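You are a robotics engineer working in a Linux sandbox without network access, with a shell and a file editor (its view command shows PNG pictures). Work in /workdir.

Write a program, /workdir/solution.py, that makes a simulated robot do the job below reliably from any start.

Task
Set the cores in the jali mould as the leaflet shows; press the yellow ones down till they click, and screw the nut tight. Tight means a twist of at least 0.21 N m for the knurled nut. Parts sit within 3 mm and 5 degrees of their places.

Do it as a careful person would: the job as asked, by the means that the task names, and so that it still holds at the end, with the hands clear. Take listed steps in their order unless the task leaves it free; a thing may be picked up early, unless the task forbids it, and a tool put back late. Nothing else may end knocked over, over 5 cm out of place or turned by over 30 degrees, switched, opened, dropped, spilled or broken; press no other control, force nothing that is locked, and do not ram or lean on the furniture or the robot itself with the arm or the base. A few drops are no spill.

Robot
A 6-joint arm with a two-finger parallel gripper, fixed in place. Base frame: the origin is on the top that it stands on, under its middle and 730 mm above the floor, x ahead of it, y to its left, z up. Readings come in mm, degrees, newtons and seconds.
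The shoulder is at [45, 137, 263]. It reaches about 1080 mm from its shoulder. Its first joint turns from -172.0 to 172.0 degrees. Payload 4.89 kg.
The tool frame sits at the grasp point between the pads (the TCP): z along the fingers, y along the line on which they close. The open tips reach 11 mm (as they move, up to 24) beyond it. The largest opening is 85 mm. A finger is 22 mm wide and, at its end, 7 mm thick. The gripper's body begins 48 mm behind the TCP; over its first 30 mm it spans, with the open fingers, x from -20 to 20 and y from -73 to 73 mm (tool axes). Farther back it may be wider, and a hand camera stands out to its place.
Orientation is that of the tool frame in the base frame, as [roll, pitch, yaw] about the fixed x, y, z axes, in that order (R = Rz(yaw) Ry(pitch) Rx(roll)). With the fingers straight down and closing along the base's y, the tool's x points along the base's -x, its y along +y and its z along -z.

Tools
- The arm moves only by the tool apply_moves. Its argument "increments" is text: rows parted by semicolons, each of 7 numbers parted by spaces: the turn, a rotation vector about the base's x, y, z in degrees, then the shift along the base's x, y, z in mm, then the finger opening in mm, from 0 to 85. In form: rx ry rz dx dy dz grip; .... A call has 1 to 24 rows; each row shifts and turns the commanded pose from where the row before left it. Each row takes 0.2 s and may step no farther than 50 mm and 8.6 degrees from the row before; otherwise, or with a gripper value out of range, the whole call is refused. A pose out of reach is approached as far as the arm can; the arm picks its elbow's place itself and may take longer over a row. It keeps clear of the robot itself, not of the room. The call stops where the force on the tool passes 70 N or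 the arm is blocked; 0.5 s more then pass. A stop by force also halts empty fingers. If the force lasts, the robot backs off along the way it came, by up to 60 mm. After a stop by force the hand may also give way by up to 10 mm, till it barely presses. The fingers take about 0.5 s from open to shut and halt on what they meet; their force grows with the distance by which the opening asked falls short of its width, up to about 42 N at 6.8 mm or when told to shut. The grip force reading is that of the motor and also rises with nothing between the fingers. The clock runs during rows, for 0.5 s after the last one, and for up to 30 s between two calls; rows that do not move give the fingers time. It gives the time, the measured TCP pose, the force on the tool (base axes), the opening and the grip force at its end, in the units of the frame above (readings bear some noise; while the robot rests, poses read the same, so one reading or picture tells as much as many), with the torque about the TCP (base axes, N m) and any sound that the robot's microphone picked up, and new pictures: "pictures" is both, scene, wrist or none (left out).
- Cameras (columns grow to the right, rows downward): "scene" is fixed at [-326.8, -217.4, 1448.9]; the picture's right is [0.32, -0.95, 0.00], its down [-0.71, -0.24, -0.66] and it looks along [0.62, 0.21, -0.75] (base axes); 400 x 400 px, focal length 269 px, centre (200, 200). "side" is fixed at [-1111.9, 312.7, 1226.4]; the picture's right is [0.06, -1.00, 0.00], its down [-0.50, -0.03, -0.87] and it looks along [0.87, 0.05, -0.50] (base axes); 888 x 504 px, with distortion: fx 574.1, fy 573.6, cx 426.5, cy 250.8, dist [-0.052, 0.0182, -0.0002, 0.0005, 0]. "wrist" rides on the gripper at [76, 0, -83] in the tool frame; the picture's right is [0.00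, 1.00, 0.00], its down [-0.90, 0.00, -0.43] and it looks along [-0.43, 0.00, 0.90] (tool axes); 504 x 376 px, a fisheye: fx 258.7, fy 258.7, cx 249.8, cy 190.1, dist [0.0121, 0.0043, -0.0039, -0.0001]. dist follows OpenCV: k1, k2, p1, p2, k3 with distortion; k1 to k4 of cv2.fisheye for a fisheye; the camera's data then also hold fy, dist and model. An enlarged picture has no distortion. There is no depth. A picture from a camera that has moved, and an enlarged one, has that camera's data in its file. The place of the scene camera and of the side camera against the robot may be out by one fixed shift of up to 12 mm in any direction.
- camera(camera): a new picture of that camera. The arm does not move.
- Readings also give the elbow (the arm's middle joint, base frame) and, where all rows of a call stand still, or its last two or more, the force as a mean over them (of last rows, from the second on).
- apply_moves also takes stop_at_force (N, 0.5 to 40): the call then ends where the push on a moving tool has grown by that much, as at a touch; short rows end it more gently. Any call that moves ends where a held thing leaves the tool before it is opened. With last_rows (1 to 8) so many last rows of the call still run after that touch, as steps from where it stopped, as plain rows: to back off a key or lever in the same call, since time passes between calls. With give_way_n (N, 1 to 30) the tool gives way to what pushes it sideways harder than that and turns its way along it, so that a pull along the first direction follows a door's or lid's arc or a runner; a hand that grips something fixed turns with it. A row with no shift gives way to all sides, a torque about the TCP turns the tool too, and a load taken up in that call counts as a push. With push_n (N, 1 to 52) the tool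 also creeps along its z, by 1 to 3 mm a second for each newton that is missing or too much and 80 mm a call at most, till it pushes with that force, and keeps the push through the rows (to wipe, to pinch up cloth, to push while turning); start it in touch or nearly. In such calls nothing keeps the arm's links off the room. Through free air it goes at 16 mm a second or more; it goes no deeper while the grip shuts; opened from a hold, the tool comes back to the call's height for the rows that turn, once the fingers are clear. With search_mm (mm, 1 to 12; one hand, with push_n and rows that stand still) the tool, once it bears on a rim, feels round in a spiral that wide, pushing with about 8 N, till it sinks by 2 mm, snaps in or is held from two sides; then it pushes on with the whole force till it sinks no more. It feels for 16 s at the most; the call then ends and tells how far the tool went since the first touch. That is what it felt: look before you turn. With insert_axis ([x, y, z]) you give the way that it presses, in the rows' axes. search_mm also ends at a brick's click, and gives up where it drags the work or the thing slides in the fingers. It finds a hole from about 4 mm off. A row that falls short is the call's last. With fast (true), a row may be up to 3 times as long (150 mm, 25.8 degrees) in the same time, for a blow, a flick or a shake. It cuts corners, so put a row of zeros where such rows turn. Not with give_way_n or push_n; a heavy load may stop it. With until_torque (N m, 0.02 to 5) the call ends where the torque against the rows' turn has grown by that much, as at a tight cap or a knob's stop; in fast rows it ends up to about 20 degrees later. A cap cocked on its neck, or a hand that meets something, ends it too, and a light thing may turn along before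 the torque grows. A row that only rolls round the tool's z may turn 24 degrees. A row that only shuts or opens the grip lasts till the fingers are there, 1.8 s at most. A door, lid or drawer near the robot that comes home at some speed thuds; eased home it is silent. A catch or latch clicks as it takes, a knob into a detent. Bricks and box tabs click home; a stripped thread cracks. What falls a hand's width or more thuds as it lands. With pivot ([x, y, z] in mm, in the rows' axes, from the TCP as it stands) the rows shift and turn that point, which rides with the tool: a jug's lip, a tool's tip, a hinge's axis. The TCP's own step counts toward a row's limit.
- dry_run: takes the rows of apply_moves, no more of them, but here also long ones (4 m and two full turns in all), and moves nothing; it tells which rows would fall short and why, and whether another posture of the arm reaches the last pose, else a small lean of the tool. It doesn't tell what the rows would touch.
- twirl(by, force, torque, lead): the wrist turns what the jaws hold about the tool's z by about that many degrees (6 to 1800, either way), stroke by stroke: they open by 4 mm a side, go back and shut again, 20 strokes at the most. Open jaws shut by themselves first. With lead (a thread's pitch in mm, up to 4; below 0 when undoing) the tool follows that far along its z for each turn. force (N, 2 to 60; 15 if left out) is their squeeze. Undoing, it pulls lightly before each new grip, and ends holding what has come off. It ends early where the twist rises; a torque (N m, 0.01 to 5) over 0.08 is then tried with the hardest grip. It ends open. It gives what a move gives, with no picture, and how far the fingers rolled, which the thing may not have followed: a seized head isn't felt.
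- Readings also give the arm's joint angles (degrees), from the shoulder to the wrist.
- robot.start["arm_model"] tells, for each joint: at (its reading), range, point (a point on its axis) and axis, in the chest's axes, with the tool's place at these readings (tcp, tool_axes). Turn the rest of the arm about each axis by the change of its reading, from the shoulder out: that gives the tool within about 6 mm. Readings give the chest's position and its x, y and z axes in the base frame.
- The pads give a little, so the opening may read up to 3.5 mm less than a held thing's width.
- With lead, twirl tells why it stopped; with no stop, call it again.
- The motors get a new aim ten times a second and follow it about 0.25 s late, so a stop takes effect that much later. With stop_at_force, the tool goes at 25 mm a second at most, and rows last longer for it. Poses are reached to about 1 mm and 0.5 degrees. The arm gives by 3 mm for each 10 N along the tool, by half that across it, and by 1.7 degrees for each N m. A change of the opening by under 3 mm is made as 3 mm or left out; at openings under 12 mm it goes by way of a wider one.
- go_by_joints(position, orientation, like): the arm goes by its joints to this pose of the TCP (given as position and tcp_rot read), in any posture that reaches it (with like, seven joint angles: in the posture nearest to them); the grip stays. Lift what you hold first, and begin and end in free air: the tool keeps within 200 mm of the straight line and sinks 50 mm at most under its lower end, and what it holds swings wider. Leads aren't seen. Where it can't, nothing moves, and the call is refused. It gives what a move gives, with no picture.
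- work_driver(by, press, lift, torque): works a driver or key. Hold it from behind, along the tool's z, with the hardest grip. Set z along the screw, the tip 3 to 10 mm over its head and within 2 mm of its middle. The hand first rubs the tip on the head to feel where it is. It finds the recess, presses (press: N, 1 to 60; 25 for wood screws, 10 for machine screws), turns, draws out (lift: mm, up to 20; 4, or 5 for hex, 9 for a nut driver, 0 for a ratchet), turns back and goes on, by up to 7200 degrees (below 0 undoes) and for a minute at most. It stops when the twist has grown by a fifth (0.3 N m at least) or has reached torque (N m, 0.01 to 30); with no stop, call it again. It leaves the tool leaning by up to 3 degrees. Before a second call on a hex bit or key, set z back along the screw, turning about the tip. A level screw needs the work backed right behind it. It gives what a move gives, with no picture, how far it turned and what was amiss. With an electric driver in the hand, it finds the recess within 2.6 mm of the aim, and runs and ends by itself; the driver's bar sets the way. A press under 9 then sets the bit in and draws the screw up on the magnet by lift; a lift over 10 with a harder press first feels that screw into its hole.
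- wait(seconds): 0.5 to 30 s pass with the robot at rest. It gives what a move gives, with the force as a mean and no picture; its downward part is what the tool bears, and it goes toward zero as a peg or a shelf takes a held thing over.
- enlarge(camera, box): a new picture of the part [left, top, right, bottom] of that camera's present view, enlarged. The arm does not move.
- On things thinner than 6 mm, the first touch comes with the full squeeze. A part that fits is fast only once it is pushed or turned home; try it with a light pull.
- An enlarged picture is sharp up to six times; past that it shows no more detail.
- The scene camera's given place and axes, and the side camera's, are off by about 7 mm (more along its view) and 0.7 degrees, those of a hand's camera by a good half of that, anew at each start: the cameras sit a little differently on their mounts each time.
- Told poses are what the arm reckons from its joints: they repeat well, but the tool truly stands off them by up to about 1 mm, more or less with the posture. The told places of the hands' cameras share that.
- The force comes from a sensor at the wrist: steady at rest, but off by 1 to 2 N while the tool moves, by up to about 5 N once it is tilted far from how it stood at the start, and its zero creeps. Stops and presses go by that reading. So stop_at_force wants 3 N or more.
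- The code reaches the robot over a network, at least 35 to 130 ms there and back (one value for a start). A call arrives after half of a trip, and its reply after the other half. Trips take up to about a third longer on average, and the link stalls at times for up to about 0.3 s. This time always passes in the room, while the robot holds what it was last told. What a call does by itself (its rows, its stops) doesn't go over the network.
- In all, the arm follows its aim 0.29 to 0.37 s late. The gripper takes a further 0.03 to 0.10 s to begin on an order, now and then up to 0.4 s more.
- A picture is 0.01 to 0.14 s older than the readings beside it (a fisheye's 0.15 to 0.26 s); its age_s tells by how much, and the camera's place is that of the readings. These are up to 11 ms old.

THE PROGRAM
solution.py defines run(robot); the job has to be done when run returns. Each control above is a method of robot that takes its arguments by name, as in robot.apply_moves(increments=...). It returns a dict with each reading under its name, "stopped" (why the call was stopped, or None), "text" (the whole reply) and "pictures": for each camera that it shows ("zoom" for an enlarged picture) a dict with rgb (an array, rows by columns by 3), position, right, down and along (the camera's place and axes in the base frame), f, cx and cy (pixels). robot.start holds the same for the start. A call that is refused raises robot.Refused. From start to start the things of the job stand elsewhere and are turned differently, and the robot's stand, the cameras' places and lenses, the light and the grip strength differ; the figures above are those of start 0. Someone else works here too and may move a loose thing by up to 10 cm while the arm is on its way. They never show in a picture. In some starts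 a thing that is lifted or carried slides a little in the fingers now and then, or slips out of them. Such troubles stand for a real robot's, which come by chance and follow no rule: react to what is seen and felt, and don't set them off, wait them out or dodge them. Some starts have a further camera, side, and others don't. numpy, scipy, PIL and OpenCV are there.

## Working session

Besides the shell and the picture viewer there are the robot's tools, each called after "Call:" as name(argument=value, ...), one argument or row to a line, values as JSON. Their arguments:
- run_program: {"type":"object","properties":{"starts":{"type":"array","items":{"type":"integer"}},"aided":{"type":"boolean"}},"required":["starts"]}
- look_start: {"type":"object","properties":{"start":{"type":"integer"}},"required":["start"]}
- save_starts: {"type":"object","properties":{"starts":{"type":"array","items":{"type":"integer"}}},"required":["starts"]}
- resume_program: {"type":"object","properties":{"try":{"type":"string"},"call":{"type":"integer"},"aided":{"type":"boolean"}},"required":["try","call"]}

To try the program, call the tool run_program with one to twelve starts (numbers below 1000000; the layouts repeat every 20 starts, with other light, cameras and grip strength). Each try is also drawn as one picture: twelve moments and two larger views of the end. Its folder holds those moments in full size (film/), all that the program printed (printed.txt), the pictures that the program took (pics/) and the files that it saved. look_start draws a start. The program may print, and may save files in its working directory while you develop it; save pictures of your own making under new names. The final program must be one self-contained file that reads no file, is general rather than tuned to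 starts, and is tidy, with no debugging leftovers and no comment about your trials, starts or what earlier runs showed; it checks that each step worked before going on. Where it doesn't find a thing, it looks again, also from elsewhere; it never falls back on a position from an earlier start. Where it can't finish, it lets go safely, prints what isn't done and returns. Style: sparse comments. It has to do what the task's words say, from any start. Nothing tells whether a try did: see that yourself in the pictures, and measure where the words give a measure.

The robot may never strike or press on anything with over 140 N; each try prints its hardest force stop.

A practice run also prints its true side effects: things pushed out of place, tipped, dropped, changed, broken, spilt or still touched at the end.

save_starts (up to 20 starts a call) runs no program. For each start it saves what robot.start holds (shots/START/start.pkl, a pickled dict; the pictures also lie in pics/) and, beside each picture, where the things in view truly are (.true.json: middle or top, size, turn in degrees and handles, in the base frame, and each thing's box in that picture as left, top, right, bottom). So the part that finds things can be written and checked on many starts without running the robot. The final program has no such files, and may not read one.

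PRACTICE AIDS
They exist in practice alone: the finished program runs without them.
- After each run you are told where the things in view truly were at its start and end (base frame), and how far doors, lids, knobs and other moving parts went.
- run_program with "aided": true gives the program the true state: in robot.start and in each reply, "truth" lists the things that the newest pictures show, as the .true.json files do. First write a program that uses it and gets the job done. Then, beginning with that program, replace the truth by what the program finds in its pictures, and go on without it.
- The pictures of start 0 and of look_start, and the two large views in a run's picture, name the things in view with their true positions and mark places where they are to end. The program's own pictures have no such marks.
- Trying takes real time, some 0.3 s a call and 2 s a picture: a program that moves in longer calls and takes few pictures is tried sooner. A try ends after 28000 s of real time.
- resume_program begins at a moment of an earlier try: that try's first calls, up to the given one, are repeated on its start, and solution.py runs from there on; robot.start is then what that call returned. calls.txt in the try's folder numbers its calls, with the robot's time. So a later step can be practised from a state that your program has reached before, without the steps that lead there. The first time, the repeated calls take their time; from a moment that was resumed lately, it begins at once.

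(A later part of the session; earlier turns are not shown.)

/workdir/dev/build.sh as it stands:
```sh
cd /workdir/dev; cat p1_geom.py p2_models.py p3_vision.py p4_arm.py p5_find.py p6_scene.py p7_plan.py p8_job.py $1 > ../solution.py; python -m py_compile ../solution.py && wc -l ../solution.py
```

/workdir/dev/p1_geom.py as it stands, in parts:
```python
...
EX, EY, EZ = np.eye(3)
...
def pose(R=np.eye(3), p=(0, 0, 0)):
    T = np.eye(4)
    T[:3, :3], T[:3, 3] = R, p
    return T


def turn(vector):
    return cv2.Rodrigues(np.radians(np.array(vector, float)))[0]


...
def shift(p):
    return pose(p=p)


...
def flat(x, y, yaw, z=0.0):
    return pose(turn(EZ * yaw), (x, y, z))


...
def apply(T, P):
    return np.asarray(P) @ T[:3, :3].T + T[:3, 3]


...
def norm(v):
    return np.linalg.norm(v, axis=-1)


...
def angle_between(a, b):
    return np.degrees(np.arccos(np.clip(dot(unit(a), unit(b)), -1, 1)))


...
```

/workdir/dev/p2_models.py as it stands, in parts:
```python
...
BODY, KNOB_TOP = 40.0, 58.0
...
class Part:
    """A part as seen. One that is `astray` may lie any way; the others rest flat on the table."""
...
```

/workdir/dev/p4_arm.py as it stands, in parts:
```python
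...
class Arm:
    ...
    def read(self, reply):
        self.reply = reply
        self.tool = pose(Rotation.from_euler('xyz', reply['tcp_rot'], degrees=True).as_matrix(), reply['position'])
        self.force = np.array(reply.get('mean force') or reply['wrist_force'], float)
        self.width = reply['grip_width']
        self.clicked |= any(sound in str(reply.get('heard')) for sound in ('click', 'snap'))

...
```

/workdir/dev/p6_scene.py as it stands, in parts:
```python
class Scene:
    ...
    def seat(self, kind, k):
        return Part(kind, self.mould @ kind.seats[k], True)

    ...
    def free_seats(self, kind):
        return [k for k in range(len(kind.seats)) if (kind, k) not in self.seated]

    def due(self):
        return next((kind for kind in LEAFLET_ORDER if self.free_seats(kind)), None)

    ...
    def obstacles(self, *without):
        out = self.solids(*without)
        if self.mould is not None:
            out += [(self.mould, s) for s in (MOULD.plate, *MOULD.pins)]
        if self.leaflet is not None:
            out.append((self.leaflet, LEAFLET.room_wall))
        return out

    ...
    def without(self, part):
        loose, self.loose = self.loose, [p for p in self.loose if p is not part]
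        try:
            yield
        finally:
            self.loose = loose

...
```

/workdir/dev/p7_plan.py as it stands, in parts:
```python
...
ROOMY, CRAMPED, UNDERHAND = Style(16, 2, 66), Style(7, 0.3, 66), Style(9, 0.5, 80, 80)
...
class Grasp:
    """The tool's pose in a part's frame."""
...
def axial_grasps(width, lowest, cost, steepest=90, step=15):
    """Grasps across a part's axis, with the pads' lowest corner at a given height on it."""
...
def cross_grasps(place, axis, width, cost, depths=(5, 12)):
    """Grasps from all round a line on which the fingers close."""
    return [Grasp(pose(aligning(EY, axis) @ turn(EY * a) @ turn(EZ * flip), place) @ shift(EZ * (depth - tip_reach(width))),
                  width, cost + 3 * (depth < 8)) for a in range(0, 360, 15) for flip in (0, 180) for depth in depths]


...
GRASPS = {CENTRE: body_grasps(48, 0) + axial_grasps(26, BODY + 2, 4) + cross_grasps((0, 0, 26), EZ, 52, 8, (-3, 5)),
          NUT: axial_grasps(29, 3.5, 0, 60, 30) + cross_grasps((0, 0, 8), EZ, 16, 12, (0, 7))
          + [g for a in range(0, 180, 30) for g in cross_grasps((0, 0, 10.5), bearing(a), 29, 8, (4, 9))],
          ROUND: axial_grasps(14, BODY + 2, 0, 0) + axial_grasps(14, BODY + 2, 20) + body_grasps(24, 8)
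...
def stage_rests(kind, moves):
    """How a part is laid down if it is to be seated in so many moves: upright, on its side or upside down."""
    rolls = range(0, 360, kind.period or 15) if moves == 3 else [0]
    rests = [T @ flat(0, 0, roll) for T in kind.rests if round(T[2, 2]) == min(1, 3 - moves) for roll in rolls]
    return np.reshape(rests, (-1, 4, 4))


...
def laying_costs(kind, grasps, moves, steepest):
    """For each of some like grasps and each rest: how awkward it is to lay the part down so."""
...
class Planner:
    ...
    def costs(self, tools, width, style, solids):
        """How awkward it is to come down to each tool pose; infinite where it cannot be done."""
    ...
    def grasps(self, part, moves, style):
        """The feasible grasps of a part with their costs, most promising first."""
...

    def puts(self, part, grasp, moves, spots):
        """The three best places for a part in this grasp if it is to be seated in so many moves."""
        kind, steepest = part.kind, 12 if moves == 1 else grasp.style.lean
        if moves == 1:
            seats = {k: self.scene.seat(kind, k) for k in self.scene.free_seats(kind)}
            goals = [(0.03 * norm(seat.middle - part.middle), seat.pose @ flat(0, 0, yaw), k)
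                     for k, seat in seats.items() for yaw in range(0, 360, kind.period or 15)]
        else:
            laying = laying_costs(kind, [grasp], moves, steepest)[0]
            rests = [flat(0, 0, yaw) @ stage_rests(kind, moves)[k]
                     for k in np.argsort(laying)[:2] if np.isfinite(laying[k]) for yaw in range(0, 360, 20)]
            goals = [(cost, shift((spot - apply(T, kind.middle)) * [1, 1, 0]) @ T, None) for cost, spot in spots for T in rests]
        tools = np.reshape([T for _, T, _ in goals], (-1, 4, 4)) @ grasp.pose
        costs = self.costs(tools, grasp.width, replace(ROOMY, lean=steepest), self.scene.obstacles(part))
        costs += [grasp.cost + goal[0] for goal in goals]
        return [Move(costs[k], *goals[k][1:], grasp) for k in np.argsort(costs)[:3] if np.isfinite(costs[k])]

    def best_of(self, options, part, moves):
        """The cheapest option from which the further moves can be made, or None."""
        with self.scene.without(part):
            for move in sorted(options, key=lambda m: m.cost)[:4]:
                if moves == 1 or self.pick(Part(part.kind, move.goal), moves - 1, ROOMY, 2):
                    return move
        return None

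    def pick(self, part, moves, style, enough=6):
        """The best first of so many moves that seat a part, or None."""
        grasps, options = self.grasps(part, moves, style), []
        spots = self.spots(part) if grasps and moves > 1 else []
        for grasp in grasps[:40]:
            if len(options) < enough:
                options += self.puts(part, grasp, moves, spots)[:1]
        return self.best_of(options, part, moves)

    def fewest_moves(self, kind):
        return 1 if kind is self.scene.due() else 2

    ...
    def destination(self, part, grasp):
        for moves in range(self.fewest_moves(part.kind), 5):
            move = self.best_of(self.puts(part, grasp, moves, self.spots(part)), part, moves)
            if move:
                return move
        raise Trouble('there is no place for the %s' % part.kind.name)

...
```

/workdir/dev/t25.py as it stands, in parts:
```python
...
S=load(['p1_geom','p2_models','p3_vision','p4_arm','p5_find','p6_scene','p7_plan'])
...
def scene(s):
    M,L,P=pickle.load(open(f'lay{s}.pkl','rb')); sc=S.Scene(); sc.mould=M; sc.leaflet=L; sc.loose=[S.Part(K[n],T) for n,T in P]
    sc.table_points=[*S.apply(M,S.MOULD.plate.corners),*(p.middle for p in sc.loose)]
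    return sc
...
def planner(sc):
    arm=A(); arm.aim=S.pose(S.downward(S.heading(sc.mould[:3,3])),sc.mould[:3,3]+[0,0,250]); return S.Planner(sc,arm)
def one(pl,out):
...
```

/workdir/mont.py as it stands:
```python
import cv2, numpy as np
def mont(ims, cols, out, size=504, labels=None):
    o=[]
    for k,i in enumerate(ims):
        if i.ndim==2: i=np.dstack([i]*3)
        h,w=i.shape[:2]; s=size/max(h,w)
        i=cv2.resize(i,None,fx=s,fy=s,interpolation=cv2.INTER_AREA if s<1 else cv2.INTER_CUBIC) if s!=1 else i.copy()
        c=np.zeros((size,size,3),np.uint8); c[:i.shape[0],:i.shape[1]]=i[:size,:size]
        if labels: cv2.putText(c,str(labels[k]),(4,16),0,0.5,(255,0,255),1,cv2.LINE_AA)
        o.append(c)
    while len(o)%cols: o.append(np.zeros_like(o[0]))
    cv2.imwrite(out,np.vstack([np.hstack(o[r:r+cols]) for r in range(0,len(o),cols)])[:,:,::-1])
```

```bash
cd /workdir/dev; cat dbg.py; cat old/p7_plan.py
```

```text
import numpy as np, cv2, pickle, sys, importlib.util
np.set_printoptions(precision=2, suppress=True, linewidth=170)
sys.path.insert(0,'/workdir')
from mont import mont
def load(parts):
    import types
    m=types.ModuleType('sol'); sys.modules['sol']=m
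    exec(compile(''.join(open(f'/workdir/dev/{p}.py').read() for p in parts),'sol','exec'),m.__dict__); return m
def overlay(S,view,items,scale=1,covers=()):
    im=np.clip(view.rgb,0,255).astype(np.uint8)
    if scale!=1: im=cv2.resize(im,None,fx=scale,fy=scale,interpolation=cv2.INTER_CUBIC)
    for shape,T in items:
        P,_,_,_,so=shape.edges(S.apply(S.inv(T),view.eye)); W=S.apply(T,P); h=view.hidden(W,covers)
        for p,s,hh in zip(view.project(W),so,h):
            if hh: continue
            c=[(0,255,0),(0,255,255),(255,0,255),(255,0,0)][s]
            cv2.circle(im,tuple(int(v) for v in ((p+.5)*scale-.5)*16),12,c,-1,cv2.LINE_AA,4)
    return im
def view_of(S,l,tint=(0.04,-0.15)):
    tag,rgb,f,c,tool,cam,w=l[:7]
    return S.View({'rgb':rgb,'f':f[0],'cx':c[0]+.5,'cy':c[1]+.5},tool,S.inv(tool)@cam,w,np.array(tint))
def view_of(S,l,tint=(0.04,-0.15),mount=None):
    tag,rgb,f,c,tool,cam,w=l[:7]
    p={'rgb':rgb,'f':f[0],'fy':f[1],'cx':c[0]+.5,'cy':c[1]+.5}
    if rgb.shape[:2]==(376,504) and len(l)>7 and l[7] is not None and np.ndim(l[7])==1: p.update(model='fisheye',dist=l[7])
    return S.View(p,tool,S.inv(tool)@cam if mount is None else mount,w,np.array(tint))


# ---------------------------------------------------------------- planning

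HOVER, TRAVEL_HEIGHT, SPARE_OPENING, AMPLE = 70.0, 66.0, 16, 10.0


@dataclass(eq=False)
class Grasp:
    """The tool's pose in a part's frame."""
    pose: np.ndarray
    width: int
    cost: float


def axial_grasps(width, lowest, cost, steepest=90, step=15, first=0):
    """Grasps across a part's axis, with the pads' lowest corner at a given height on it."""
    out = []
    for tilt, shallow in itertools.product(range(-steepest, steepest + 1, 15), (0, 4.5)):
        R, a = turn(EY * -tilt) @ downward(0), np.radians(abs(tilt))
        tip = [np.sign(tilt) * (19 * abs(tilt) / 90 - 11 - shallow + 11 * np.cos(a)), 0, lowest + 11 * np.sin(a)]
        if abs(tilt) > 20 or not shallow:
            out += [Grasp(flat(0, 0, azimuth) @ pose(R, tip - R[:, 2] * tip_reach(width)), width, cost + shallow)
                    for azimuth in range(first, 360, step)]
    return out


def body_grasps(width, cost):
    """Grasps of a round core by its body: from the knob's side, from the base's side, and end to end."""
    from_knob = axial_grasps(width, 12, cost)
    flip = pose(turn(EY * 180), EZ * BODY)
    return from_knob + [Grasp(flip @ g.pose, width, g.cost + 5) for g in from_knob]


def end_grasps(length, cost):
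    return [Grasp(flat(0, 0, azimuth, length / 2) @ pose(turn(EX * side), (0, 0, 0)) @ shift(EZ * (4 - tip_reach(length))),
                  length, cost) for azimuth in range(0, 360, 15) for side in (-90, 90)]


GRASPS = {CENTRE: body_grasps(48, 0) + axial_grasps(26, BODY + 2, 4) + end_grasps(52, 10),
          NUT: axial_grasps(29, 3.5, 0, 60, 30, 15),
          ROUND: axial_grasps(14, BODY + 2, 0, 0) + body_grasps(24, 8) + axial_grasps(14, BODY + 2, 20) + end_grasps(58, 18),
          PETAL: axial_grasps(14, BODY + 2, 0),
          FAN: axial_grasps(14, BODY + 2, 0)}


def clearances(tools, opening, solids, load=None):
    """For each tool pose: the gap between robot or load and the solids, and their height over the table."""
    balls = hand_spheres(opening)
    if load is not None:
        balls = np.r_[balls, np.c_[load, np.zeros(len(load))]]
    P, radii = [balls[:, :3] @ tools[:, :3, :3].transpose(0, 2, 1) + tools[:, None, :3, 3]], [balls[:, 3]]
    joints = joints_at(tools)
    for a, b, radius, count in arm_at(np.nan_to_num(joints))[1]:
        P.append(a[:, None] + (b - a)[:, None] * np.linspace(0, 1, count)[:, None])
        radii.append(np.full(count, radius))
    P = np.concatenate(P, 1)
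    radii = np.broadcast_to(np.concatenate(radii), P.shape[:2])
    gaps = np.full(radii.shape, AMPLE)
    for T, s in solids:
        away = P - apply(T, s.middle)
        near = np.einsum('...i,...i', away, away) < (s.radius + radii + AMPLE) ** 2
        if near.any():
            gaps[near] = np.minimum(gaps[near], s.distance(apply(inv(T), P[near])) - radii[near])
    return np.where(joint_room(joints) > 0, gaps.min(1), -99), (P[..., 2] - radii).min(1)


@dataclass
class Move:
    """Where a part goes next: onto seat number `seat`, or onto the table if that is None."""
    cost: float
    goal: np.ndarray
    seat: int
    grasp: Grasp = None


class Planner:
    def __init__(self, scene, arm):
        self.scene, self.arm = scene, arm

    def costs(self, tools, opening, solids, steepest=66):
        """How awkward it is to come straight down to each tool pose; infinite where it cannot be done."""
        joints, lean = joints_at(tools), angle_between(tools[:, :3, 2], -EZ)
        room = joint_room(joints)
        out = np.full(len(tools), np.inf)
        ok = np.flatnonzero((room > 0) & (lean < steepest))
        for height in (0, HOVER, 20, 45):
            if len(ok):
                gap, low = clearances(raised(tools[ok], height), opening, solids)
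                out[ok] = np.fmax(3 * (AMPLE - gap), out[ok] if height else 0)
                out[ok[(gap < 2) | (low < 1.8)]] = np.inf
                ok = ok[np.isfinite(out[ok])]
        turning = np.abs(joints - joints_at(self.arm.aim)) @ [0.03, 0.03, 0.03, 0.03, 0.03, 0.04]
        out[ok] += (0.1 * lean + lean ** 2 / 250 + 60 * np.abs(tools[:, 2, 1]) + 1.2 * np.maximum(15 - room, 0) + turning)[ok]
        return out

    def grasps(self, part):
        """The feasible grasps of a part, cheapest first."""
        out = []
        for width, group in itertools.groupby(GRASPS[part.kind], lambda g: g.width):
            group = list(group)
            tools = part.pose @ np.array([g.pose for g in group])
            costs = self.costs(tools, width + SPARE_OPENING, self.scene.obstacles(part))
            ok = np.flatnonzero(np.isfinite(costs))
            if len(ok):
                free = (clearances(tools[ok], width + SPARE_OPENING, part.solids)[0] > 1)
                free &= clearances(tools[ok], width, [])[1] > 1.8
                camera_height = unit((tools[ok] @ [81, 0, -100, 1])[:, :3] + EZ * HOVER - part.middle)[:, 2]
                costs[ok] += 15 * (1 - camera_height)
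                out += [(costs[k] + group[k].cost, group[k]) for k in ok[free]]
        return sorted(out, key=lambda g: g[0])

    def spots(self, part):
        """Free places on the table within easy reach, nearest first."""
        hull = Convex([(*p[:2], z) for p in self.scene.table_points for z in (-99, 99)])
        P = np.mgrid[-900:901:20, -900:901:20, 3:4].reshape(3, -1).T.astype(float)
        P = P[(np.abs(norm((P - SHOULDER)[:, :2]) - 570) < 210) & (hull.distance(P) < -part.kind.radius / 2)]
        gaps = np.min([s.distance(apply(inv(T), P + EZ * z)) for T, s in self.scene.obstacles(part) for z in (0, 20)], 0)
        gaps -= part.kind.radius
        costs = 0.02 * norm(P - part.middle) + 0.01 * norm(P - self.scene.mould[:3, 3]) + 0.3 * np.maximum(45 - gaps, 0)
        out = []
        for k in np.argsort(costs):
            if gaps[k] > 12 and len(out) < 10 and all(norm(P[k] - other) > 50 for _, other in out):
                out.append((costs[k], P[k]))
        return out

    def goals(self, part, moves):
        """Where a part might go if it is to be seated in so many moves."""
        kind = part.kind
        if moves == 1:
            return [Move(0.03 * norm(self.scene.seat(kind, k)[:3, 3] - part.middle),
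                         self.scene.seat(kind, k) @ flat(0, 0, yaw), k)
                    for k in self.scene.free_seats(kind) for yaw in np.arange(0, 360, kind.period or 15)]
        return [Move(cost, shift([*(spot - apply(T, kind.middle))[:2], 0]) @ T, None)
                for cost, spot in self.spots(part) for rest in (kind.rests if moves > 2 else kind.rests[:1])
                for T in (flat(0, 0, yaw) @ rest for yaw in range(0, 360, 20))]

    def put(self, part, grasp, moves, goals):
        """The best of the goals for a part in this grasp from which the further moves can be made."""
        kind, costs = part.kind, np.array([g.cost for g in goals])
        if not goals:
            return None
        poses = np.array([g.goal for g in goals])
        if not kind.period and moves > 2:
            across = grasp.pose[:3, 1] - EZ * grasp.pose[2, 1] + 0.3 * grasp.pose[:3, 0] * abs(grasp.pose[2, 1])
            poses = np.concatenate([poses @ flat(0, 0, spin - heading(across)) for spin in (0, 90, 180, 270)])
            goals, costs = goals * 4, np.tile(costs, 4)
        costs = costs + self.costs(poses @ grasp.pose, grasp.width + SPARE_OPENING, self.scene.obstacles(part),
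                                   12 if moves == 1 else 66)
        for k in np.argsort(costs)[:20 if moves > 2 else 2]:
            if np.isfinite(costs[k]) and (moves == 1 or self.pick(Part(kind, poses[k]), moves - 1, part, 1)):
                return Move(costs[k], poses[k], goals[k].seat, grasp)
        return None

    def pick(self, part, moves, standing_for=None, enough=6):
        """The best first of so many moves that seat a part, or None."""
        with self.scene.without(standing_for):
            grasps, found = self.grasps(part), []
            if moves < 3:
                grasps = [g for g in grasps if angle_between(g[1].pose[:3, 2], -EZ) < (5, 66)[moves - 1]]
            goals = self.goals(part, moves) if grasps else []
            for cost, grasp in grasps[:40]:
                move = self.put(part, grasp, moves, goals)
                if move:
                    move.cost += cost
                    found.append(move)
                if len(found) >= enough:
                    break
        return min(found, key=lambda m: m.cost, default=None)

    def route(self, goal, opening, load=None):
        """Tool poses from here to the goal: up, across by the joints, and down."""
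        start, solids = self.arm.aim, self.scene.obstacles()
        for level, pull in itertools.product((0, 150, 180, 220, 280, 360, 450), (0, 0.8, -0.8)):
            A, B = (shift((EZ - pull * bearing(heading(T[:3, 3] - SHOULDER))) * max(0, level - T[2, 3])) @ T
                    for T in (start, goal))
            joints = joints_at(np.array([A, B]))
            if np.isnan(joints).any():
                continue
            across = arm_at(np.linspace(*joints, 61))[0]
            distance = norm(np.diff(across[:, :3, 3], axis=0)).max() * 60
            angle = max(apart(a, b)[1] for a, b in zip(across[::6], across[6::6])) * 10
            count = int(max(distance / 42, angle / 7.5)) + 1
            path = np.array([*(blend(start, A, s) for s in np.linspace(0, 1, 20)), *across,
                             *(blend(B, goal, s) for s in np.linspace(0, 1, 20))])
            gap, low = clearances(path, opening, solids, load)
            for end in (0, -1):
                leeway = 0.2 * norm(path[:, :3, 3] - path[end, :3, 3]) - 1
                gap = gap + np.maximum(AMPLE - max(gap[end], -9) - leeway, 0)
                low = low + np.maximum(TRAVEL_HEIGHT - low[end] - leeway, 0)
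            if gap.min() > AMPLE - 1 and low[20:81].min() > TRAVEL_HEIGHT - 1:
                steps = arm_at(np.linspace(*joints, count + 1))[0][1:-1]
                return [A] * bool(level > start[2, 3]) + [*steps, B] + [goal] * bool(level > goal[2, 3])
        raise Trouble('no clear way for the arm')

    def viewpoint(self, eye, target, distance):
        """A handy tool pose from which the camera sees the target."""
        out = heading(target - SHOULDER)
        tools = np.array([eye.facing(target, distance, downward(yaw, lean, out), -0.25)
                          for yaw in range(0, 360, 30) for lean in (0, 20, -20, 40, -40)])
        costs = self.costs(tools, 85, self.scene.obstacles()) + 99 * (clearances(tools, 85, [])[1] < TRAVEL_HEIGHT)
        if costs.min() >= 99:
            raise Trouble('no place to look from')
        return tools[costs.argmin()]
```

```bash
cd /workdir/dev; (timeout 500 python t25.py 11 16 > /tmp/a.txt &  timeout 500 python t25.py 18 0 > /tmp/b.txt; wait); cat /tmp/a.txt /tmp/b.txt
```

```text
11 29 s 11 p(0,0,w14) y(0,0,w24) FAIL no yellow core can be taken
16 11 s 7 FAIL there is no place for the yellow core
18 16 s 10 y(15,15,w24) FAIL no yellow core can be taken
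0 23 s 19 c(15,15,w48)
```

```bash
cd /workdir/dev; cat > t26.py <<'E'
from t25 import *
s=int(sys.argv[1]); sc=scene(s); pl=planner(sc); out=[]
try:
    while sc.due() and len(out)<50: one(pl,out)
except S.Trouble as e: out.append('FAIL '+str(e))
print(out, 'mould', sc.mould[:3,3])
for p in sc.loose:
    print(p.kind.name,p.middle,p.pose[:3,2],S.norm((p.middle-S.SHOULDER)[:2]).round())
    if p.kind is sc.due():
        for mv in (1,2,3,4):
            g=pl.grasps(p,mv,S.ROOMY); print('   ',mv,len(g),[(x.width,round(float(S.angle_between((p.pose@x.pose)[:3,2],-S.EZ))),round(x.cost)) for x in g[:8]])
pickle.dump([(p.kind.name,p.pose) for p in sc.loose],open(f'/tmp/left{s}.pkl','wb'))
E
(timeout 500 python t26.py 11 > /tmp/a.txt &  timeout 500 python t26.py 18 > /tmp/b.txt; wait); cat /tmp/a.txt /tmp/b.txt; python t26.py 16
```

```text
['C', 'K', 'y(30,60,w24)', 'Y', 'y(30,60,w24)', 'Y', 'p(0,0,w14)', 'y(0,0,w24)', 'y(30,60,w24)', 'Y', 'FAIL no yellow core can be taken'] mould [ 260.09 -449.61   -1.39]
petal core [ 112.36 -648.35   23.2 ] [-0.  0.  1.] 650.0
petal core [ 102.2  -817.89   23.2 ] [-0. -0.  1.] 819.0
fan core [ 336.94 -132.89   23.2 ] [-0. -0.  1.] 307.0
fan core [ 435.08 -174.21   23.2 ] [-0.  0.  1.] 414.0
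fan core [  32.7  -263.43   23.2 ] [0. 0. 1.] 265.0
fan core [ 284.08 -183.24   23.2 ] [-0. -0.  1.] 289.0
petal core [ 484.   -586.38   23.2 ] [0. 0. 1.] 724.0
petal core [ 260.  -680.    23.2] [0. 0. 1.] 709.0
['C', 'K', 'y(45,45,w24)', 'Y', 'y(45,45,w24)', 'Y', 'y(15,15,w24)', 'y(45,45,w24)', 'Y', 'FAIL no yellow core can be taken'] mould [ 500.22 -290.33   -1.75]
petal core [ 729.64 -183.7    23.2 ] [-0. -0.  1.] 694.0
petal core [ 719.09 -418.54   23.2 ] [0. 0. 1.] 781.0
petal core [ 738.61 -284.59   23.2 ] [-0. -0.  1.] 736.0
fan core [ 198.44 -329.55   23.2 ] [ 0. -0.  1.] 357.0
fan core [355.98  -8.59  23.2 ] [ 0. -0.  1.] 296.0
fan core [ 253.2 -242.9   23.2] [0. 0. 1.] 310.0
fan core [ 290.36 -421.27   23.2 ] [ 0. -0.  1.] 480.0
petal core [ 859.59 -465.9    23.2 ] [0. 0. 1.] 925.0
['C', 'K', 'y(45,45,w24)', 'Y', 'y(45,45,w24)', 'Y', 'FAIL there is no place for the yellow core'] mould [ 600.33 -290.7    -0.7 ]
petal core [ 806.46 -294.6    23.2 ] [-0. -0.  1.] 802.0
petal core [ 849.22 -436.2    23.2 ] [0. 0. 1.] 902.0
fan core [ 215.91 -403.24   23.2 ] [ 0. -0.  1.] 432.0
fan core [ 361.57 -351.65   23.2 ] [0. 0. 1.] 463.0
fan core [ 308.86 -150.09   23.2 ] [ 0. -0.  1.] 291.0
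fan core [ 481.68 -478.39   23.2 ] [0. 0. 1.] 638.0
petal core [ 914.3  -296.39   23.2 ] [-0.  0.  1.] 904.0
petal core [ 849.33 -140.36   23.2 ] [-0.  0.  1.] 802.0
yellow core [1001.14 -255.89   12.  ] [ 0.18  0.98 -0.  ] 975.0
    1 0 []
    2 0 []
    3 14 [(58, 15, 31), (58, 30, 32), (58, 15, 32), (58, 30, 34), (58, 15, 46), (58, 15, 46), (58, 30, 50), (58, 30, 52)]
    4 0 []
```

```bash
cd /workdir/dev; python - <<'E'
s=open('p7_plan.py').read()
s=s.replace('''def body_grasps(width, cost):
    """Grasps of a round core by its body: from the knob's side, from the base's side, and end to end."""
    from_knob = axial_grasps(width, 12, cost)
    flip = pose(turn(EY * 180), EZ * BODY)
    return from_knob + [Grasp(flip @ g.pose, width, g.cost + 5) for g in from_knob]
''','''def from_below(grasps, height):
    return [replace(g, pose=pose(turn(EY * 180), EZ * height) @ g.pose, cost=g.cost + 5) for g in grasps]


def body_grasps(width, cost):
    """Grasps of a round core by its body, from the knob's side and from the base's side."""
    return axial_grasps(width, 12, cost) + from_below(axial_grasps(width, 12, cost), BODY)
''')
s=s.replace('''NUT: axial_grasps(29, 3.5, 0, 60, 30) + cross_grasps((0, 0, 8), EZ, 16, 12, (0, 7))
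''','''NUT: cross_grasps((0, 0, 8), EZ, 16, 12, (0, 7))
          + axial_grasps(29, 3.5, 0, 60, 30) + from_below(axial_grasps(29, 2.2, 0, 60, 30), 16)
''')
a=s.index("    def puts("); b=s.index("    def fewest_moves")
s=s[:a]+'''    def puts(self, part, grasp, moves, spots):
        """Where a part in this grasp can go if it is to be seated in so many moves, best first."""
        kind, steepest = part.kind, 12 if moves == 1 else grasp.style.lean
        if moves == 1:
            seats = {k: self.scene.seat(kind, k) for k in self.scene.free_seats(kind)}
            goals = [[Move(0.03 * norm(seat.middle - part.middle), seat.pose @ flat(0, 0, yaw), k, grasp)
                      for yaw in range(0, 360, kind.period or 15)] for k, seat in seats.items()]
        else:
            laying = laying_costs(kind, [grasp], moves, steepest)[0]
            rests = [flat(0, 0, yaw) @ stage_rests(kind, moves)[k]
                     for k in np.argsort(laying)[:2] if np.isfinite(laying[k]) for yaw in range(0, 360, 20)]
            goals = [[Move(cost, shift((spot - apply(T, kind.middle)) * [1, 1, 0]) @ T, None, grasp)
                      for cost, spot in spots] for T in rests if spots]
        each = list(itertools.chain(*goals))
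        tools = np.reshape([move.goal for move in each], (-1, 4, 4)) @ grasp.pose
        for move, cost in zip(each, self.costs(tools, grasp.width, replace(ROOMY, lean=steepest), self.scene.obstacles(part))):
            move.cost += cost + grasp.cost
        return sorted(move for move in map(min, goals) if np.isfinite(move.cost))

    def first_sound(self, options, part, moves):
        """The first option from which the further moves can be made, or None."""
        with self.scene.without(part):
            return next((m for m in options if moves == 1 or self.pick(Part(part.kind, m.goal), moves - 1, ROOMY, 2)), None)

    def pick(self, part, moves, style, breadth=6):
        """The best first of so many moves that seat a part, or None."""
        grasps, options = self.grasps(part, moves, style), []
        spots = self.spots(part) if grasps and moves > 1 else []
        for grasp in grasps[:40]:
            if len(options) < breadth:
                options += filter(None, [self.puts(part, grasp, moves, spots)])
        ranked = sorted(places[0] for places in options)
        return self.first_sound(ranked + [m for places in options[:2] for m in places[2:2 * breadth:2]], part, moves)

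'''+s[b:]
s=s.replace('''@dataclass
class Move:
    """Where a part goes next: onto seat number `seat`, or onto the table if that is None."""
    cost: float
    goal: np.ndarray
    seat: int
    grasp: Grasp
''','''@dataclass(eq=False)
class Move:
    """Where a part goes next: onto seat number `seat`, or onto the table if that is None."""
    cost: float
    goal: np.ndarray
    seat: int
    grasp: Grasp

    def __lt__(self, other):
        return self.cost < other.cost
''')
s=s.replace("move = self.best_of(self.puts(part, grasp, moves, self.spots(part)), part, moves)","move = self.first_sound(self.puts(part, grasp, moves, self.spots(part)), part, moves)")
open('p7_plan.py','w').write(s)
E
(timeout 560 python t25.py rests > /tmp/a.txt &  timeout 560 python t25.py 16 $(seq 0 15) 17 19 > /tmp/b.txt; wait); cat /tmp/a.txt /tmp/b.txt
```

```text
centre core [0. 0. 1.] (750, -150) 0.5 C
centre core [0. 0. 1.] (950, -330) 2.4 c(15,15,w48) C
centre core [0. 0. 1.] (250, -300) 0.5 C
centre core [0. 0. 1.] (130, -74) 2.0 c(60,60,w48!9) C
centre core [0. 0. 1.] (100, -190) 2.3 c(60,60,w48!9) C
centre core [0. 1. 0.] (750, -150) 2.3 c(45,45,w48) C
centre core [0. 1. 0.] (950, -330) 5.8 c(15,15,w48) c(30,60,w48) C
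centre core [0. 1. 0.] (250, -300) 2.6 c(45,45,w48) C
centre core [0. 1. 0.] (130, -74) 3.7 c(64,30,w26!9) C
centre core [0. 1. 0.] (100, -190) 3.4 c(45,45,w26!9) C
centre core [ 0.  0. -1.] (750, -150) 7.7 c(45,45,w48) c(45,45,w48) C
centre core [ 0.  0. -1.] (950, -330) 7.3 c(45,45,w48) c(45,45,w48) C
centre core [ 0.  0. -1.] (250, -300) 6.8 c(45,45,w48) c(45,45,w48) C
centre core [ 0.  0. -1.] (130, -74) 8.2 c(75,15,w48!9) c(45,45,w48) C
centre core [ 0.  0. -1.] (100, -190) 8.4 c(75,15,w48!9) c(45,45,w48) C
knurled nut [0. 0. 1.] (750, -150) 0.3 K
knurled nut [0. 0. 1.] (950, -330) 1.9 k(15,15,w29) K
knurled nut [0. 0. 1.] (250, -300) 0.3 K
knurled nut [0. 0. 1.] (130, -74) 1.4 k(60,60,w29!9) K
knurled nut [0. 0. 1.] (100, -190) 1.4 k(60,60,w29!9) K
knurled nut [0. 1. 0.] (750, -150) 1.8 k(45,45,w29) K
knurled nut [0. 1. 0.] (950, -330) 3.2 k(15,15,w29) k(30,60,w29) K
knurled nut [0. 1. 0.] (250, -300) 1.7 k(45,45,w29) K
knurled nut [0. 1. 0.] (130, -74) 0.3 FAIL no knurled nut can be taken
knurled nut [0. 1. 0.] (100, -190) 1.9 k(60,30,w29!9) K
knurled nut [ 0.  0. -1.] (750, -150) 4.8 k(45,45,w29) k(45,45,w29) K
knurled nut [ 0.  0. -1.] (950, -330) 4.1 k(45,45,w29) k(30,60,w29) K
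knurled nut [ 0.  0. -1.] (250, -300) 3.8 k(45,45,w29) k(45,45,w29) K
knurled nut [ 0.  0. -1.] (130, -74) 3.9 k(60,30,w29!9) k(45,45,w29) K
knurled nut [ 0.  0. -1.] (100, -190) 4.4 k(60,30,w29!9) k(45,45,w29) K
yellow core [0. 0. 1.] (750, -150) 1.1 Y
yellow core [0. 0. 1.] (950, -330) 3.6 y(15,15,w24) Y
yellow core [0. 0. 1.] (250, -300) 1.4 Y
yellow core [0. 0. 1.] (130, -74) 3.4 y(60,60,w24!9) Y
yellow core [0. 0. 1.] (100, -190) 3.5 y(60,60,w24!9) Y
yellow core [0. 1. 0.] (750, -150) 3.5 y(45,45,w24) Y
yellow core [0. 1. 0.] (950, -330) 7.4 y(15,15,w24) y(30,60,w24) Y
yellow core [0. 1. 0.] (250, -300) 3.9 y(45,45,w24) Y
yellow core [0. 1. 0.] (130, -74) 0.6 FAIL no yellow core can be taken
yellow core [0. 1. 0.] (100, -190) 5.1 y(60,30,w24!9) Y
petal core [0. 0. 1.] (750, -150) 0.5 P
petal core [0. 0. 1.] (950, -330) 2.2 p(15,15,w14) P
petal core [0. 0. 1.] (250, -300) 0.5 P
petal core [0. 0. 1.] (130, -74) 0.2 FAIL no petal core can be taken
petal core [0. 0. 1.] (100, -190) 0.3 FAIL no petal core can be taken
petal core [0. 1. 0.] (750, -150) 2.9 p(30,60,w14) P
petal core [0. 1. 0.] (950, -330) 4.9 p(30,30,w40) p(33,60,w14) P
petal core [0. 1. 0.] (250, -300) 3.5 p(45,45,w14) P
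petal core [0. 1. 0.] (130, -74) 6.9 FAIL no clear way for the arm
petal core [0. 1. 0.] (100, -190) 5.9 FAIL no clear way for the arm
fan core [0. 0. 1.] (750, -150) 0.4 F
fan core [0. 0. 1.] (950, -330) 2.4 f(15,15,w14) F
fan core [0. 0. 1.] (250, -300) 0.4 F
fan core [0. 0. 1.] (130, -74) 0.2 FAIL no fan core can be taken
fan core [0. 0. 1.] (100, -190) 0.4 FAIL no fan core can be taken
fan core [0. 1. 0.] (750, -150) 2.0 f(30,60,w14) F
fan core [0. 1. 0.] (950, -330) 4.3 f(30,30,w40) f(30,60,w14) F
fan core [0. 1. 0.] (250, -300) 2.9 f(30,60,w14) F
fan core [0. 1. 0.] (130, -74) 0.3 FAIL no fan core can be taken
fan core [0. 1. 0.] (100, -190) 2.9 f(45,45,w14!9) F
fan core [ 0. -1.  0.] (750, -150) 3.3 f(45,45,w14) F
fan core [ 0. -1.  0.] (950, -330) 2.7 f(30,60,w14) F
fan core [ 0. -1.  0.] (250, -300) 5.8 f(15,15,w40) f(33,60,w14) F
fan core [ 0. -1.  0.] (130, -74) 0.1 FAIL no fan core can be taken
fan core [ 0. -1.  0.] (100, -190) 0.1 FAIL no fan core can be taken
16 32 s 21 y(0,0,w24) f(30,30,w14)
0 22 s 19 c(15,15,w48)
1 27 s 20 k(15,15,w29) y(0,0,w24)
2 33 s 21 y(0,0,w24) y(0,0,w24)
3 34 s 23 k(30,30,w29) y(0,0,w24) p(15,15,w14) p(15,15,w14) f(15,15,w14)
4 32 s 23 y(15,15,w24) y(15,0,w58) p(15,15,w14) f(30,30,w14) f(30,30,w14)
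5 15 s 19 y(60,30,w24) y(15,15,w24)
6 15 s 22 c(30,30,w48) k(30,30,w29) y(0,0,w58) p(15,15,w14)
7 12 s 20 p(15,15,w14) p(30,30,w14)
8 10 s 19 p(15,15,w14)
9 19 s 25 k(30,60,w29) y(0,0,w24) y(0,0,w24) y(0,0,w24) p(15,15,w14) f(15,15,w14) f(15,15,w14)
10 13 s 21 y(21,15,w14) p(30,30,w14) f(30,30,w14)
11 7 s 10 y(0,0,w24) FAIL no yellow core can be taken
12 12 s 21 k(45,45,w29) y(15,15,w24) f(30,30,w14)
13 11 s 20 k(30,30,w29) p(30,30,w14)
14 14 s 22 c(30,30,w48) k(15,15,w29) y(15,15,w24) p(30,30,w14)
15 17 s 22 y(0,0,w58) y(15,0,w24) p(15,15,w14) f(15,15,w14)
17 14 s 21 c(45,45,w48) p(15,15,w14) f(30,30,w14)
19 18 s 23 c(30,30,w48) k(30,30,w29) y(0,0,w24) y(0,0,w24) f(30,30,w14)
```

```bash
cd /workdir/dev; sh build.sh d_log.py
```

```text
1987 ../solution.py
```

Call:
run_program(
  starts=[25,26,27,28,29,30],
)

```text
start 25: the program ran to its end; ended at 1239 s after 719 calls; force stops 0; side effects: none; picture: runs/018_start25/film.png
truly, at the start (base frame, mm): petal core middle [364.0, -113.0, 29.0], turned -175.0 degrees; petal core middle [714.0, -261.0, 29.0], turned -128.0 degrees; petal core middle [754.0, -383.0, 29.0], turned 10.0 degrees; petal core middle [764.0, -491.0, 29.0], turned 56.0 degrees; fan core middle [267.0, -385.0, 29.0], turned -53.0 degrees; fan core middle [233.0, -313.0, 29.0], turned -179.0 degrees; fan core middle [134.0, -367.0, 29.0], turned -81.0 degrees; fan core middle [291.0, -479.0, 29.0], turned 48.0 degrees; centre core middle [279.0, -220.0, 26.0], turned -83.0 degrees; small round core middle [885.0, -449.0, 12.0], turned -165.0 degrees; small round core middle [757.0, -143.0, 12.0], turned 107.0 degrees; small round core middle [910.0, -219.0, 12.0], turned 141.0 degrees; small round core middle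 [941.0, -366.0, 12.0], turned 9.0 degrees; knurled nut middle [214.0, -575.0, 8.0], turned 103.0 degrees; jali mould middle [500.0, -340.0, 37.0], turned 180.0 degrees
truly, at the end (base frame, mm): petal core middle [436.0, -276.0, 33.0], turned 136.0 degrees; petal core middle [563.0, -276.0, 33.0], turned -135.0 degrees; petal core middle [563.0, -404.0, 33.0], turned -45.0 degrees; petal core middle [436.0, -403.0, 33.0], turned 45.0 degrees; fan core middle [500.0, -247.0, 33.0], turned -180.0 degrees; fan core middle [407.0, -340.0, 33.0], turned -90.0 degrees; fan core middle [593.0, -340.0, 33.0], turned 91.0 degrees; fan core middle [499.0, -433.0, 33.0], turned 1.0 degrees; centre core middle [500.0, -340.0, 30.0], turned -66.0 degrees; small round core middle [447.0, -339.0, 33.0], turned 48.0 degrees; small round core middle [500.0, -286.0, 33.0], turned 87.0 degrees; small round core middle [553.0, -339.0, 33.0], turned 131.0 degrees; small round core middle [500.0, -392.0, 33.0], turned -12.0 degrees; knurled nut middle [500.0, -339.0, 64.0], turned 139.0 degrees; jali mould middle [500.0, -339.0, 37.0], turned 180.0 degrees; leaflet middle [474.0, -666.0, 133.0], turned -178.0 degrees
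seated 14 t 1239.1 cpu 99 troubles 14

start 26: the program ran to its end; ended at 993 s after 556 calls; force stops 0; side effects: none; picture: runs/018_start26/film.png
truly, at the start (base frame, mm): petal core middle [587.0, -111.0, 29.0], turned 19.0 degrees; petal core middle [727.0, -431.0, 29.0], turned 121.0 degrees; petal core middle [839.0, -262.0, 29.0], turned -98.0 degrees; petal core middle [919.0, -435.0, 29.0], turned 157.0 degrees; fan core middle [295.0, -432.0, 29.0], turned -93.0 degrees; fan core middle [125.0, -494.0, 29.0], turned -68.0 degrees; fan core middle [394.0, -126.0, 29.0], turned 154.0 degrees; fan core middle [287.0, -304.0, 29.0], turned 10.0 degrees; centre core middle [259.0, -181.0, 26.0], turned 106.0 degrees; small round core middle [705.0, -298.0, 12.0], turned 35.0 degrees; small round core middle [671.0, -130.0, 12.0], turned 88.0 degrees; small round core middle [586.0, -519.0, 12.0], turned 179.0 degrees; small round core middle [819.0, -119.0, 12.0], turned 8.0 degrees; knurled nut middle [298.0, -110.0, 8.0], turned 30.0 degrees; jali mould middle [500.0, -340.0, 37.0], turned 180.0 degrees; leaflet middle [493.0, -661.0, 133.0], turned 177.0 degrees
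truly, at the end (base frame, mm): petal core middle [564.0, -275.0, 33.0], turned 45.0 degrees; petal core middle [564.0, -403.0, 33.0], turned 135.0 degrees; petal core middle [437.0, -403.0, 33.0], turned -135.0 degrees; petal core middle [436.0, -276.0, 33.0], turned 135.0 degrees; fan core middle [500.0, -433.0, 33.0], turned 0.0 degrees; fan core middle [593.0, -339.0, 33.0], turned 90.0 degrees; fan core middle [407.0, -340.0, 33.0], turned -90.0 degrees; fan core middle [499.0, -246.0, 33.0], turned 180.0 degrees; centre core middle [500.0, -339.0, 30.0], turned 121.0 degrees; small round core middle [553.0, -340.0, 33.0], turned 28.0 degrees; small round core middle [500.0, -287.0, 33.0], turned -134.0 degrees; small round core middle [447.0, -340.0, 33.0], turned 30.0 degrees; small round core middle [500.0, -393.0, 33.0], turned -120.0 degrees; knurled nut middle [500.0, -340.0, 64.0], turned 21.0 degrees; jali mould middle [500.0, -340.0, 37.0], turned -180.0 degrees; leaflet middle [493.0, -661.0, 133.0], turned 177.0 degrees
seated 14 t 992.8 cpu 75 troubles 0

start 27: the program ran to its end; ended at 929 s after 513 calls; force stops 0; side effects: none; picture: runs/018_start27/film.png
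truly, at the start (base frame, mm): petal core middle [845.0, -158.0, 29.0], turned -28.0 degrees; petal core middle [945.0, -360.0, 29.0], turned 69.0 degrees; petal core middle [926.0, -484.0, 29.0], turned -167.0 degrees; petal core middle [770.0, -489.0, 29.0], turned 78.0 degrees; fan core middle [429.0, -89.0, 29.0], turned 70.0 degrees; fan core middle [274.0, -497.0, 29.0], turned -69.0 degrees; fan core middle [335.0, -366.0, 29.0], turned 37.0 degrees; fan core middle [363.0, -240.0, 29.0], turned -84.0 degrees; centre core middle [245.0, -312.0, 26.0], turned -41.0 degrees; small round core middle [864.0, -330.0, 12.0], turned 101.0 degrees; small round core middle [944.0, -244.0, 12.0], turned -122.0 degrees; small round core middle [821.0, -241.0, 12.0], turned 180.0 degrees; small round core middle [696.0, -95.0, 12.0], turned -34.0 degrees; knurled nut middle [367.0, -510.0, 8.0], turned -130.0 degrees; leaflet middle [552.0, -668.0, 133.0], turned 178.0 degrees
truly, at the end (base frame, mm): petal core middle [613.0, -276.0, 33.0], turned -135.0 degrees; petal core middle [486.0, -403.0, 33.0], turned 45.0 degrees; petal core middle [486.0, -276.0, 33.0], turned 135.0 degrees; petal core middle [613.0, -403.0, 33.0], turned 135.0 degrees; fan core middle [549.0, -247.0, 33.0], turned -180.0 degrees; fan core middle [642.0, -339.0, 33.0], turned 90.0 degrees; fan core middle [549.0, -432.0, 33.0], turned 0.0 degrees; fan core middle [456.0, -339.0, 33.0], turned -90.0 degrees; centre core middle [550.0, -340.0, 30.0], turned 3.0 degrees; small round core middle [550.0, -393.0, 33.0], turned -120.0 degrees; small round core middle [497.0, -340.0, 33.0], turned -72.0 degrees; small round core middle [603.0, -340.0, 33.0], turned 45.0 degrees; small round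 core middle [550.0, -287.0, 33.0], turned 116.0 degrees; knurled nut middle [550.0, -340.0, 64.0], turned -124.0 degrees; jali mould middle [550.0, -340.0, 37.0], turned 180.0 degrees; leaflet middle [552.0, -668.0, 133.0], turned 178.0 degrees
seated 14 t 928.4 cpu 65 troubles 0

start 28: the program ran to its end; ended at 1042 s after 565 calls; force stops 0; side effects: none; picture: runs/018_start28/film.png
truly, at the start (base frame, mm): petal core middle [766.0, -119.0, 29.0], turned -106.0 degrees; petal core middle [767.0, -365.0, 29.0], turned -169.0 degrees; petal core middle [959.0, -214.0, 29.0], turned -152.0 degrees; petal core middle [747.0, -526.0, 29.0], turned 91.0 degrees; fan core middle [322.0, -224.0, 29.0], turned 130.0 degrees; fan core middle [458.0, -98.0, 29.0], turned 45.0 degrees; fan core middle [305.0, -389.0, 29.0], turned 161.0 degrees; fan core middle [322.0, -463.0, 29.0], turned -27.0 degrees; centre core middle [142.0, -449.0, 26.0], turned -71.0 degrees; small round core middle [899.0, -413.0, 12.0], turned 125.0 degrees; small round core middle [765.0, -282.0, 12.0], turned -157.0 degrees; small round core middle [856.0, -198.0, 12.0], turned 94.0 degrees; knurled nut middle [354.0, -140.0, 8.0], turned -132.0 degrees; jali mould middle [550.0, -340.0, 37.0], turned 180.0 degrees
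truly, at the end (base frame, mm): petal core middle [614.0, -276.0, 33.0], turned -135.0 degrees; petal core middle [614.0, -403.0, 33.0], turned 135.0 degrees; petal core middle [486.0, -276.0, 33.0], turned 135.0 degrees; petal core middle [486.0, -403.0, 33.0], turned 45.0 degrees; fan core middle [550.0, -246.0, 33.0], turned 180.0 degrees; fan core middle [457.0, -340.0, 33.0], turned -90.0 degrees; fan core middle [643.0, -340.0, 33.0], turned 90.0 degrees; fan core middle [550.0, -433.0, 33.0], turned -1.0 degrees; centre core middle [550.0, -339.0, 30.0], turned -23.0 degrees; small round core middle [550.0, -392.0, 33.0], turned 70.0 degrees; small round core middle [497.0, -339.0, 33.0], turned 30.0 degrees; small round core middle [550.0, -286.0, 33.0], turned 117.0 degrees; small round core middle [603.0, -339.0, 33.0], turned 137.0 degrees; knurled nut middle [550.0, -339.0, 64.0], turned -163.0 degrees; jali mould middle [550.0, -339.0, 37.0], turned 180.0 degrees; leaflet middle [463.0, -664.0, 133.0], turned -179.0 degrees
seated 14 t 1041.8 cpu 76 troubles 6

start 29: the program ran to its end; ended at 1190 s after 707 calls; force stops 0; side effects: none; picture: runs/018_start29/film.png
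truly, at the start (base frame, mm): petal core middle [770.0, -258.0, 29.0], turned 118.0 degrees; petal core middle [684.0, -450.0, 29.0], turned 47.0 degrees; petal core middle [794.0, -630.0, 29.0], turned 13.0 degrees; petal core middle [585.0, -574.0, 29.0], turned -115.0 degrees; fan core middle [334.0, -105.0, 29.0], turned -34.0 degrees; fan core middle [364.0, -9.0, 29.0], turned 17.0 degrees; fan core middle [628.0, -90.0, 29.0], turned 11.0 degrees; fan core middle [587.0, 71.0, 29.0], turned 33.0 degrees; centre core middle [498.0, 0.0, 26.0], turned 138.0 degrees; small round core middle [823.0, -170.0, 12.0], turned -109.0 degrees; small round core middle [666.0, -665.0, 12.0], turned 146.0 degrees; small round core middle [796.0, -386.0, 12.0], turned -62.0 degrees; knurled nut middle [451.0, 135.0, 8.0], turned -140.0 degrees; leaflet middle [270.0, -512.0, 133.0], turned 135.0 degrees; jali mould middle [502.0, -276.0, 37.0], turned 135.0 degrees
truly, at the end (base frame, mm): petal core middle [502.0, -366.0, 33.0], turned 90.0 degrees; petal core middle [591.0, -276.0, 33.0], turned 0.0 degrees; petal core middle [412.0, -275.0, 33.0], turned 0.0 degrees; petal core middle [502.0, -186.0, 33.0], turned -90.0 degrees; fan core middle [436.0, -210.0, 33.0], turned -135.0 degrees; fan core middle [568.0, -342.0, 33.0], turned 45.0 degrees; fan core middle [567.0, -210.0, 33.0], turned 135.0 degrees; fan core middle [436.0, -341.0, 33.0], turned -45.0 degrees; centre core middle [502.0, -275.0, 30.0], turned 92.0 degrees; small round core middle [539.0, -313.0, 33.0], turned 108.0 degrees; small round core middle [464.0, -313.0, 33.0], turned 68.0 degrees; small round core middle [539.0, -238.0, 33.0], turned 49.0 degrees; small round core middle [464.0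, -238.0, 33.0], turned -113.0 degrees; knurled nut middle [502.0, -275.0, 64.0], turned -173.0 degrees; jali mould middle [502.0, -275.0, 37.0], turned 135.0 degrees; leaflet middle [270.0, -512.0, 133.0], turned 135.0 degrees
seated 14 t 1189.7 cpu 101 troubles 7

start 30: the program ran to its end; ended at 1058 s after 583 calls; force stops 0; side effects: none; picture: runs/018_start30/film.png
truly, at the start (base frame, mm): petal core middle [846.0, -313.0, 29.0], turned -67.0 degrees; petal core middle [628.0, -76.0, 29.0], turned 81.0 degrees; petal core middle [1006.0, -411.0, 29.0], turned 9.0 degrees; petal core middle [832.0, -451.0, 29.0], turned 97.0 degrees; fan core middle [519.0, -143.0, 29.0], turned -153.0 degrees; fan core middle [226.0, -220.0, 29.0], turned 109.0 degrees; fan core middle [231.0, -490.0, 29.0], turned -136.0 degrees; fan core middle [334.0, -379.0, 29.0], turned 5.0 degrees; centre core middle [382.0, -292.0, 26.0], turned 12.0 degrees; small round core middle [894.0, -589.0, 12.0], turned 179.0 degrees; small round core middle [962.0, -165.0, 12.0], turned 160.0 degrees; small round core middle [945.0, -258.0, 12.0], turned -154.0 degrees; knurled nut middle [413.0, -201.0, 8.0], turned -119.0 degrees; leaflet middle [559.0, -663.0, 133.0], turned 180.0 degrees; jali mould middle [600.0, -340.0, 37.0], turned 180.0 degrees
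truly, at the end (base frame, mm): petal core middle [663.0, -402.0, 33.0], turned -45.0 degrees; petal core middle [663.0, -275.0, 33.0], turned 45.0 degrees; petal core middle [536.0, -276.0, 33.0], turned -45.0 degrees; petal core middle [536.0, -403.0, 33.0], turned 45.0 degrees; fan core middle [600.0, -246.0, 33.0], turned 180.0 degrees; fan core middle [693.0, -340.0, 33.0], turned 90.0 degrees; fan core middle [600.0, -432.0, 33.0], turned 0.0 degrees; fan core middle [507.0, -340.0, 33.0], turned -90.0 degrees; centre core middle [600.0, -339.0, 30.0], turned 30.0 degrees; small round core middle [653.0, -339.0, 33.0], turned 46.0 degrees; small round core middle [547.0, -339.0, 33.0], turned 58.0 degrees; small round core middle [600.0, -392.0, 33.0], turned 76.0 degrees; small round core middle [600.0, -286.0, 33.0], turned 94.0 degrees; knurled nut middle [600.0, -339.0, 64.0], turned -130.0 degrees; jali mould middle [600.0, -339.0, 37.0], turned 180.0 degrees; leaflet middle [559.0, -663.0, 133.0], turned 180.0 degrees
seated 14 t 1058.1 cpu 75 troubles 1
```

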